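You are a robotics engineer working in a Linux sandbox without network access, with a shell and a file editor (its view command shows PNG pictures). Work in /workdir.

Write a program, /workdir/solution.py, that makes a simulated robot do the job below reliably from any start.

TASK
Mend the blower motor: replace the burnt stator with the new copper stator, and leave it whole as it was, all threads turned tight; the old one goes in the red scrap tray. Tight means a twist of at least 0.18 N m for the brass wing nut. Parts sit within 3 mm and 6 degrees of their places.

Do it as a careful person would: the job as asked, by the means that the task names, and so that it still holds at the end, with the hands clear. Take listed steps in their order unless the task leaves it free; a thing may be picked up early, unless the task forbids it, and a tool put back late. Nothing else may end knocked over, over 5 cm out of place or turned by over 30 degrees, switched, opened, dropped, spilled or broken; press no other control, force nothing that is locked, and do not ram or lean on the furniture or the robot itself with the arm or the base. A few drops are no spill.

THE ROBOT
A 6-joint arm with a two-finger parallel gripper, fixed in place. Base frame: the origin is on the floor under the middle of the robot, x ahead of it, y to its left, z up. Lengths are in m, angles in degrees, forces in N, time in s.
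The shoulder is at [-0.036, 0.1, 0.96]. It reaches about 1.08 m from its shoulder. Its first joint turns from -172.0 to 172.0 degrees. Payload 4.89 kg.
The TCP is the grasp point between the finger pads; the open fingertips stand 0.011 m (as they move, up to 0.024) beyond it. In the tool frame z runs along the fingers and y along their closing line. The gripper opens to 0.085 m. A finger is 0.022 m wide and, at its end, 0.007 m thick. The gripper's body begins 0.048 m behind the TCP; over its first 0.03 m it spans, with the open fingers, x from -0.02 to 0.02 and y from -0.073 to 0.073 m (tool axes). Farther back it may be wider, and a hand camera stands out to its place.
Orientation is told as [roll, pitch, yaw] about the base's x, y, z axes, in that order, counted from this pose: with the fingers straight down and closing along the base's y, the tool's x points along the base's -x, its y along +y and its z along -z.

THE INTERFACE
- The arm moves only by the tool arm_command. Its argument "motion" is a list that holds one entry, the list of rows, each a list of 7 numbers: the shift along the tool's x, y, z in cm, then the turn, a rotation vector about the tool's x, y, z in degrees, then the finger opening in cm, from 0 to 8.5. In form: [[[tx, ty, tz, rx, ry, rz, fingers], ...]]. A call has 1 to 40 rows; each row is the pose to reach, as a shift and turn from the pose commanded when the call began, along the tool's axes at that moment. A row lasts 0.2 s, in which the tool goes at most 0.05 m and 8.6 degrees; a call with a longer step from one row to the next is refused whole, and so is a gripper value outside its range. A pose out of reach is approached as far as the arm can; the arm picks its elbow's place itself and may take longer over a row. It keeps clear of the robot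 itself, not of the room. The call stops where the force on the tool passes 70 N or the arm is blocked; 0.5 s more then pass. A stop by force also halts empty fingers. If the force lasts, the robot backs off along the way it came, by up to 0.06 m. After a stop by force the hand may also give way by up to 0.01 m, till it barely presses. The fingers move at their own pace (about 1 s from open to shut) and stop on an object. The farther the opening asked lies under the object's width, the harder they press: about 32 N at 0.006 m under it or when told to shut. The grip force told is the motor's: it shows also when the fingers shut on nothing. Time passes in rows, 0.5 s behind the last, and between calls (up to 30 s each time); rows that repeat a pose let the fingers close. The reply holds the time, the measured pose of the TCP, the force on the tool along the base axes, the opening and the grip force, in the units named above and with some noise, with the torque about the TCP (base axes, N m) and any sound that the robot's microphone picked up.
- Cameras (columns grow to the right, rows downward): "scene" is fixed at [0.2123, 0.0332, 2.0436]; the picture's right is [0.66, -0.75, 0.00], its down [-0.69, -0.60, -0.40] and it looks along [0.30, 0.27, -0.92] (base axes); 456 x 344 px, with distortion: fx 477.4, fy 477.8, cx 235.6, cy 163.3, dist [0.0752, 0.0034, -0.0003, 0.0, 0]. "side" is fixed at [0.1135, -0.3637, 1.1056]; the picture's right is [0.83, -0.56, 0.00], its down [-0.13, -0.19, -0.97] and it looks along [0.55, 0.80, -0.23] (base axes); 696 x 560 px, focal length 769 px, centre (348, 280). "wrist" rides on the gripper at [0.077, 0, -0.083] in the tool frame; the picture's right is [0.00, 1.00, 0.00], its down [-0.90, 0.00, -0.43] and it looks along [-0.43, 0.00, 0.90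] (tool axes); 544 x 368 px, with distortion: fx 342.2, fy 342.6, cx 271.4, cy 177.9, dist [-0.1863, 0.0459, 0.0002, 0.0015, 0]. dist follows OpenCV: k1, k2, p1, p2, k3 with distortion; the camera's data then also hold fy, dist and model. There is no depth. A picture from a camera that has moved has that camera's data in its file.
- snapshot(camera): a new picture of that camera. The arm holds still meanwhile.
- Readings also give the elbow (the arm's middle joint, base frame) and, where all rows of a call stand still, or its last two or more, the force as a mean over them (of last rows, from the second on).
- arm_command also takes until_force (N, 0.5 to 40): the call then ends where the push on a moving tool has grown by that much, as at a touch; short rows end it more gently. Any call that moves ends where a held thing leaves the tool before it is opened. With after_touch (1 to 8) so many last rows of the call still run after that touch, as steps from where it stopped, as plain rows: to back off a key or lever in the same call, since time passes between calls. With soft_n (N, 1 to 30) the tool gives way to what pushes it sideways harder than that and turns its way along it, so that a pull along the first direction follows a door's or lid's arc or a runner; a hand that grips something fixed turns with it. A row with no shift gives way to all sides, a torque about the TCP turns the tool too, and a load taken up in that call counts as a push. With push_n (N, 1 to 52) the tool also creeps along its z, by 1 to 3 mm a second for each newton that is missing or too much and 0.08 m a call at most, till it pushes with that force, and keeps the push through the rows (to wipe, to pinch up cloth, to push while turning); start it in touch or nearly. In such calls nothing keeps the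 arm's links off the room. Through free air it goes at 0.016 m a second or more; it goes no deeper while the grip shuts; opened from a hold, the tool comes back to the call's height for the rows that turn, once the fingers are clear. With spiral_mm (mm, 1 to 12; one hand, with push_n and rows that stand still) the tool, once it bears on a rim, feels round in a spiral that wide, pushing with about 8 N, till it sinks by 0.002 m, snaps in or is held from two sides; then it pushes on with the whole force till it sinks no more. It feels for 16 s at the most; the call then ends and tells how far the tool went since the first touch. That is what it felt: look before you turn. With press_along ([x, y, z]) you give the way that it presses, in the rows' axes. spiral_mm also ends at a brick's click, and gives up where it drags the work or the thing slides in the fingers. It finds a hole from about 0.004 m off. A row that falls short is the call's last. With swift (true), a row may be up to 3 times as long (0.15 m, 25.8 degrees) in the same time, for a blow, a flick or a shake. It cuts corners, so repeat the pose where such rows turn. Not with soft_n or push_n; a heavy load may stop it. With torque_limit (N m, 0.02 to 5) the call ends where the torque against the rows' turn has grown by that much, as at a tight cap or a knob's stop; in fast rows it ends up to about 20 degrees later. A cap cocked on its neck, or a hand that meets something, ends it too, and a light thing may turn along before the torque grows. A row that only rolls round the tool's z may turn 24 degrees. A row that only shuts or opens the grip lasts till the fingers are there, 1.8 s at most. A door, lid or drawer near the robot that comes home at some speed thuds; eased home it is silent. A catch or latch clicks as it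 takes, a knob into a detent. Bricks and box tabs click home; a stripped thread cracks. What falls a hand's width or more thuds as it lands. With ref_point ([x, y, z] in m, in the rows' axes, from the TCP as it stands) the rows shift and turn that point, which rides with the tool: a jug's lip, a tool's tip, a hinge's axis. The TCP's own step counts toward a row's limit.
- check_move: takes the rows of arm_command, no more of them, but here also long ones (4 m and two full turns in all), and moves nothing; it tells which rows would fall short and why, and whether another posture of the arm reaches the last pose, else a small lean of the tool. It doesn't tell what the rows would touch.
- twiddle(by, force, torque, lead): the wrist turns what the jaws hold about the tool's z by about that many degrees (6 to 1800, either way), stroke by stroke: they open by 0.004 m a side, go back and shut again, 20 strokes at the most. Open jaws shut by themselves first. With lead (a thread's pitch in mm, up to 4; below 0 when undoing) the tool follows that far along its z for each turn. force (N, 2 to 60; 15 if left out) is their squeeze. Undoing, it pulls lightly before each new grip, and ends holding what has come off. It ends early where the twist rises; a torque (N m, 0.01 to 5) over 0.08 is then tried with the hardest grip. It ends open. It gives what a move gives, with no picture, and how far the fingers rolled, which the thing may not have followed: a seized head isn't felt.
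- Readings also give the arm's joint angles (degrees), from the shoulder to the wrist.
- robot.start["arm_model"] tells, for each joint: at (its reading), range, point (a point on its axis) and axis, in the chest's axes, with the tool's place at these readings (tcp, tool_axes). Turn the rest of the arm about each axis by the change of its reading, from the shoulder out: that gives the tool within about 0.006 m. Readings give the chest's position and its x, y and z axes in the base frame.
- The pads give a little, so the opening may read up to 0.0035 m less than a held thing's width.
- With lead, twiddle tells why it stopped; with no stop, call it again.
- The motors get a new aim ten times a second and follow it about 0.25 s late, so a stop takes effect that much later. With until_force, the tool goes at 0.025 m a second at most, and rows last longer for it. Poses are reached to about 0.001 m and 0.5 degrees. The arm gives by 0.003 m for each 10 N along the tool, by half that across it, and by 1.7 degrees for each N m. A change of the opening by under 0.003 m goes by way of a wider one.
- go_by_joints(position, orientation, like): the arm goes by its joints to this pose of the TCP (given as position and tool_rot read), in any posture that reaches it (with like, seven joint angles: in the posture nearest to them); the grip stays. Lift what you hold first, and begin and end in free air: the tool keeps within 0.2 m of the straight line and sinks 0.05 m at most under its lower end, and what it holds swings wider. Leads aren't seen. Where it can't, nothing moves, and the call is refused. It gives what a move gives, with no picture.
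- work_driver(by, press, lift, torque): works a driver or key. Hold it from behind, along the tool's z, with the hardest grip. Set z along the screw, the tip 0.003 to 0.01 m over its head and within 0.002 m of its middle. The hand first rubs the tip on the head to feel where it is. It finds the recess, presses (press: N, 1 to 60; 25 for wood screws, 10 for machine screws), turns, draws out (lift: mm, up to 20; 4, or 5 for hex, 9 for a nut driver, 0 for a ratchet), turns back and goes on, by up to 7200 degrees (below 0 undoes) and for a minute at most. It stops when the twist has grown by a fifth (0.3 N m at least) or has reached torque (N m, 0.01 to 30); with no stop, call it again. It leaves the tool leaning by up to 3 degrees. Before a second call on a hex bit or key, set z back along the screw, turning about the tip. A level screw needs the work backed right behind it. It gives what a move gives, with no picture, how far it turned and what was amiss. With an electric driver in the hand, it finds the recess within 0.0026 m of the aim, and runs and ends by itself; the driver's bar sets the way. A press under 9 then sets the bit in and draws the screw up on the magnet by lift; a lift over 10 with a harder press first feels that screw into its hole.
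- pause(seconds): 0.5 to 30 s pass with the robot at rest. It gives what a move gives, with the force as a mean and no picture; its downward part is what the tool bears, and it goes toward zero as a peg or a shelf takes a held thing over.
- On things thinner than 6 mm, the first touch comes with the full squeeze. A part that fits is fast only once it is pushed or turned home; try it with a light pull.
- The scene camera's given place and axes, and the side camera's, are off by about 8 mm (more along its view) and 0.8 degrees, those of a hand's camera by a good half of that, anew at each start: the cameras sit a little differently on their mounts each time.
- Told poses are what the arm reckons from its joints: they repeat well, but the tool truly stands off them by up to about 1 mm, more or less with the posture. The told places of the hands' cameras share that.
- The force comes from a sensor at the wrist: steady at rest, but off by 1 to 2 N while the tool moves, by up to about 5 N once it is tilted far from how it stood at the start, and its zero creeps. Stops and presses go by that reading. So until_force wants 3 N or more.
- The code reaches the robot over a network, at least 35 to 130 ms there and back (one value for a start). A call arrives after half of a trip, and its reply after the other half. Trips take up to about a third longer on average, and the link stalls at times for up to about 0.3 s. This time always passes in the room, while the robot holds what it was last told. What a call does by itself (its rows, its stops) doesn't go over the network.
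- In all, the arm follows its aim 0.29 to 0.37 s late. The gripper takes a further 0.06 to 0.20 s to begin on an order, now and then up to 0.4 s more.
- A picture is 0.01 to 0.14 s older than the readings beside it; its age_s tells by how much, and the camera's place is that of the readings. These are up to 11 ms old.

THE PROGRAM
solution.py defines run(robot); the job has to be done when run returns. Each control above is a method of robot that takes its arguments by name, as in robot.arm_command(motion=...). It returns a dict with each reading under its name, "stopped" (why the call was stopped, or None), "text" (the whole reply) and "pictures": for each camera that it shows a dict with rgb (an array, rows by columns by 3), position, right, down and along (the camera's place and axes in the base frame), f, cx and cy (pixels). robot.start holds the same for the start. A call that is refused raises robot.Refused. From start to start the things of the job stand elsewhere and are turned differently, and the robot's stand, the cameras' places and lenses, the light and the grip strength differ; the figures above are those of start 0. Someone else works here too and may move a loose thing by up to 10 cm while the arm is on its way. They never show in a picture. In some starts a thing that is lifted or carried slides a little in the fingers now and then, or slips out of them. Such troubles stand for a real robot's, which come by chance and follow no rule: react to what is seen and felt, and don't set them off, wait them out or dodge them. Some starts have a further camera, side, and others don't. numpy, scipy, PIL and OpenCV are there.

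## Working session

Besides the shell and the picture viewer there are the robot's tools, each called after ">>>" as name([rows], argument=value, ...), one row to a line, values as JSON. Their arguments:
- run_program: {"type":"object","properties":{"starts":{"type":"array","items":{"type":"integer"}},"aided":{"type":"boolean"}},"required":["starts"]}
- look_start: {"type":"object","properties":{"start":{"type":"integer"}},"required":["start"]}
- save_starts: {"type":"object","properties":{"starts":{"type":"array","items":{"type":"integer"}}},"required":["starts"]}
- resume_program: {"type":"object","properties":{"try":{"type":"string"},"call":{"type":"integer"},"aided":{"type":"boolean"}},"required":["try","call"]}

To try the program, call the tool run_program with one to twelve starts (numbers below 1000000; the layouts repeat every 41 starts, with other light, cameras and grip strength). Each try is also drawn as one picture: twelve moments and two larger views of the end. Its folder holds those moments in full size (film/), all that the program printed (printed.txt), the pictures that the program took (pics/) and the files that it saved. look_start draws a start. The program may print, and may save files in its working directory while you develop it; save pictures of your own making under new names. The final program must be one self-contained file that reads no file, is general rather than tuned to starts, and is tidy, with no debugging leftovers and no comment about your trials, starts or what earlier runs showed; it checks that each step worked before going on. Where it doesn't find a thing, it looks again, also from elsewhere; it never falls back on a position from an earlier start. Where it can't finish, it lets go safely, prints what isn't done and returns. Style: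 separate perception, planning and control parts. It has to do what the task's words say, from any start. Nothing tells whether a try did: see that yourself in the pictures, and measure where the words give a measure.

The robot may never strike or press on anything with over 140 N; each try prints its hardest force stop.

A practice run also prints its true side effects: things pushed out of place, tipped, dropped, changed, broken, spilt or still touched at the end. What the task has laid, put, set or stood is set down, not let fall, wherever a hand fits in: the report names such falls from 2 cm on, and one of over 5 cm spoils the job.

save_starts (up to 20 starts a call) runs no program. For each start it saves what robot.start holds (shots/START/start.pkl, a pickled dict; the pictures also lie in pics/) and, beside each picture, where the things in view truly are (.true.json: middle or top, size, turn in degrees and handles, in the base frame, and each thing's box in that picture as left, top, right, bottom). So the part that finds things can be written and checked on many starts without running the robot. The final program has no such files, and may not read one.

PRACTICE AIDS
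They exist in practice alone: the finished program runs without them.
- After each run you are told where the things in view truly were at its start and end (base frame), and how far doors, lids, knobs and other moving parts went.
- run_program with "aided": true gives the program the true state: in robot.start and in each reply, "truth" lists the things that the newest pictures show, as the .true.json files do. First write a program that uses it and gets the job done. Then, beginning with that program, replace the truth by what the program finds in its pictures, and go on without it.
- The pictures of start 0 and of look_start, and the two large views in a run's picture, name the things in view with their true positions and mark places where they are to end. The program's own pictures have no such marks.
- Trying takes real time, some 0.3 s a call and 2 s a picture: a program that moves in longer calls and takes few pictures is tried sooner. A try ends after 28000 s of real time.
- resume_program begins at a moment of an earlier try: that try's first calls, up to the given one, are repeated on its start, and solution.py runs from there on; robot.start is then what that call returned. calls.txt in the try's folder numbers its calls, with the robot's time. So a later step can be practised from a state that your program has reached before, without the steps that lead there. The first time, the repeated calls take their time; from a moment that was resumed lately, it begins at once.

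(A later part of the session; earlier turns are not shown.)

View /workdir/v/final_ends.png

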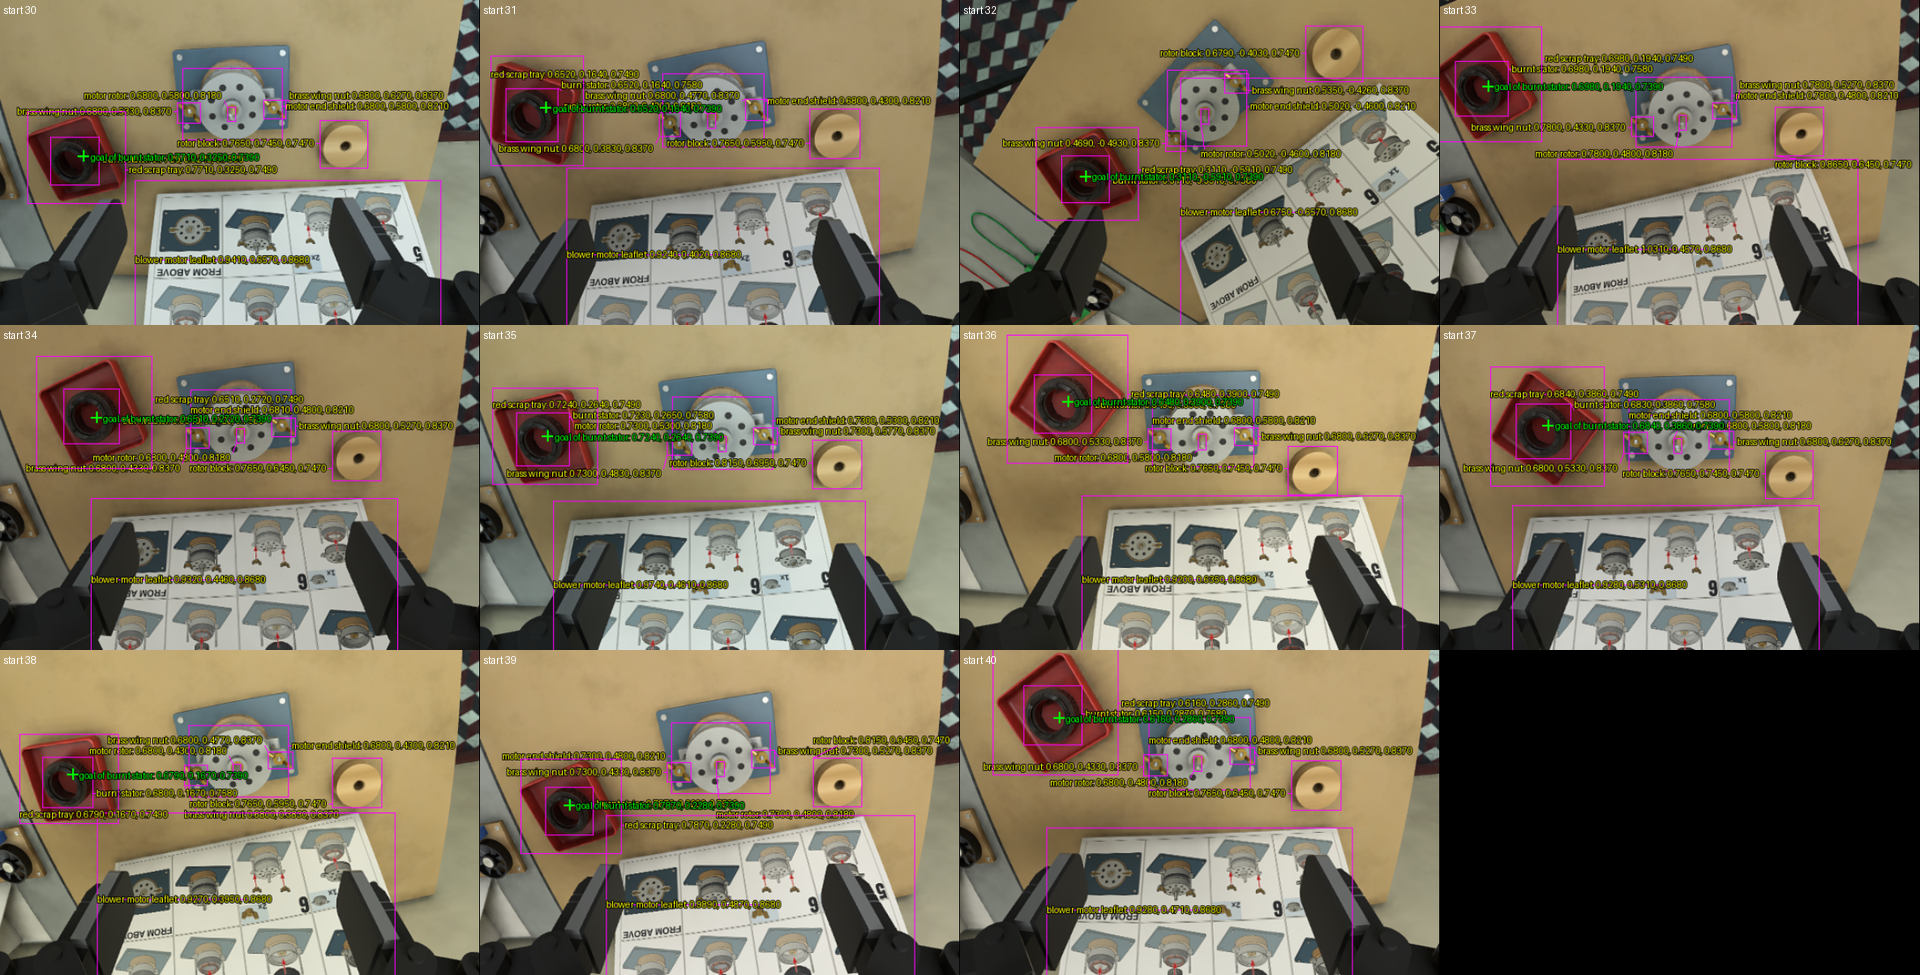

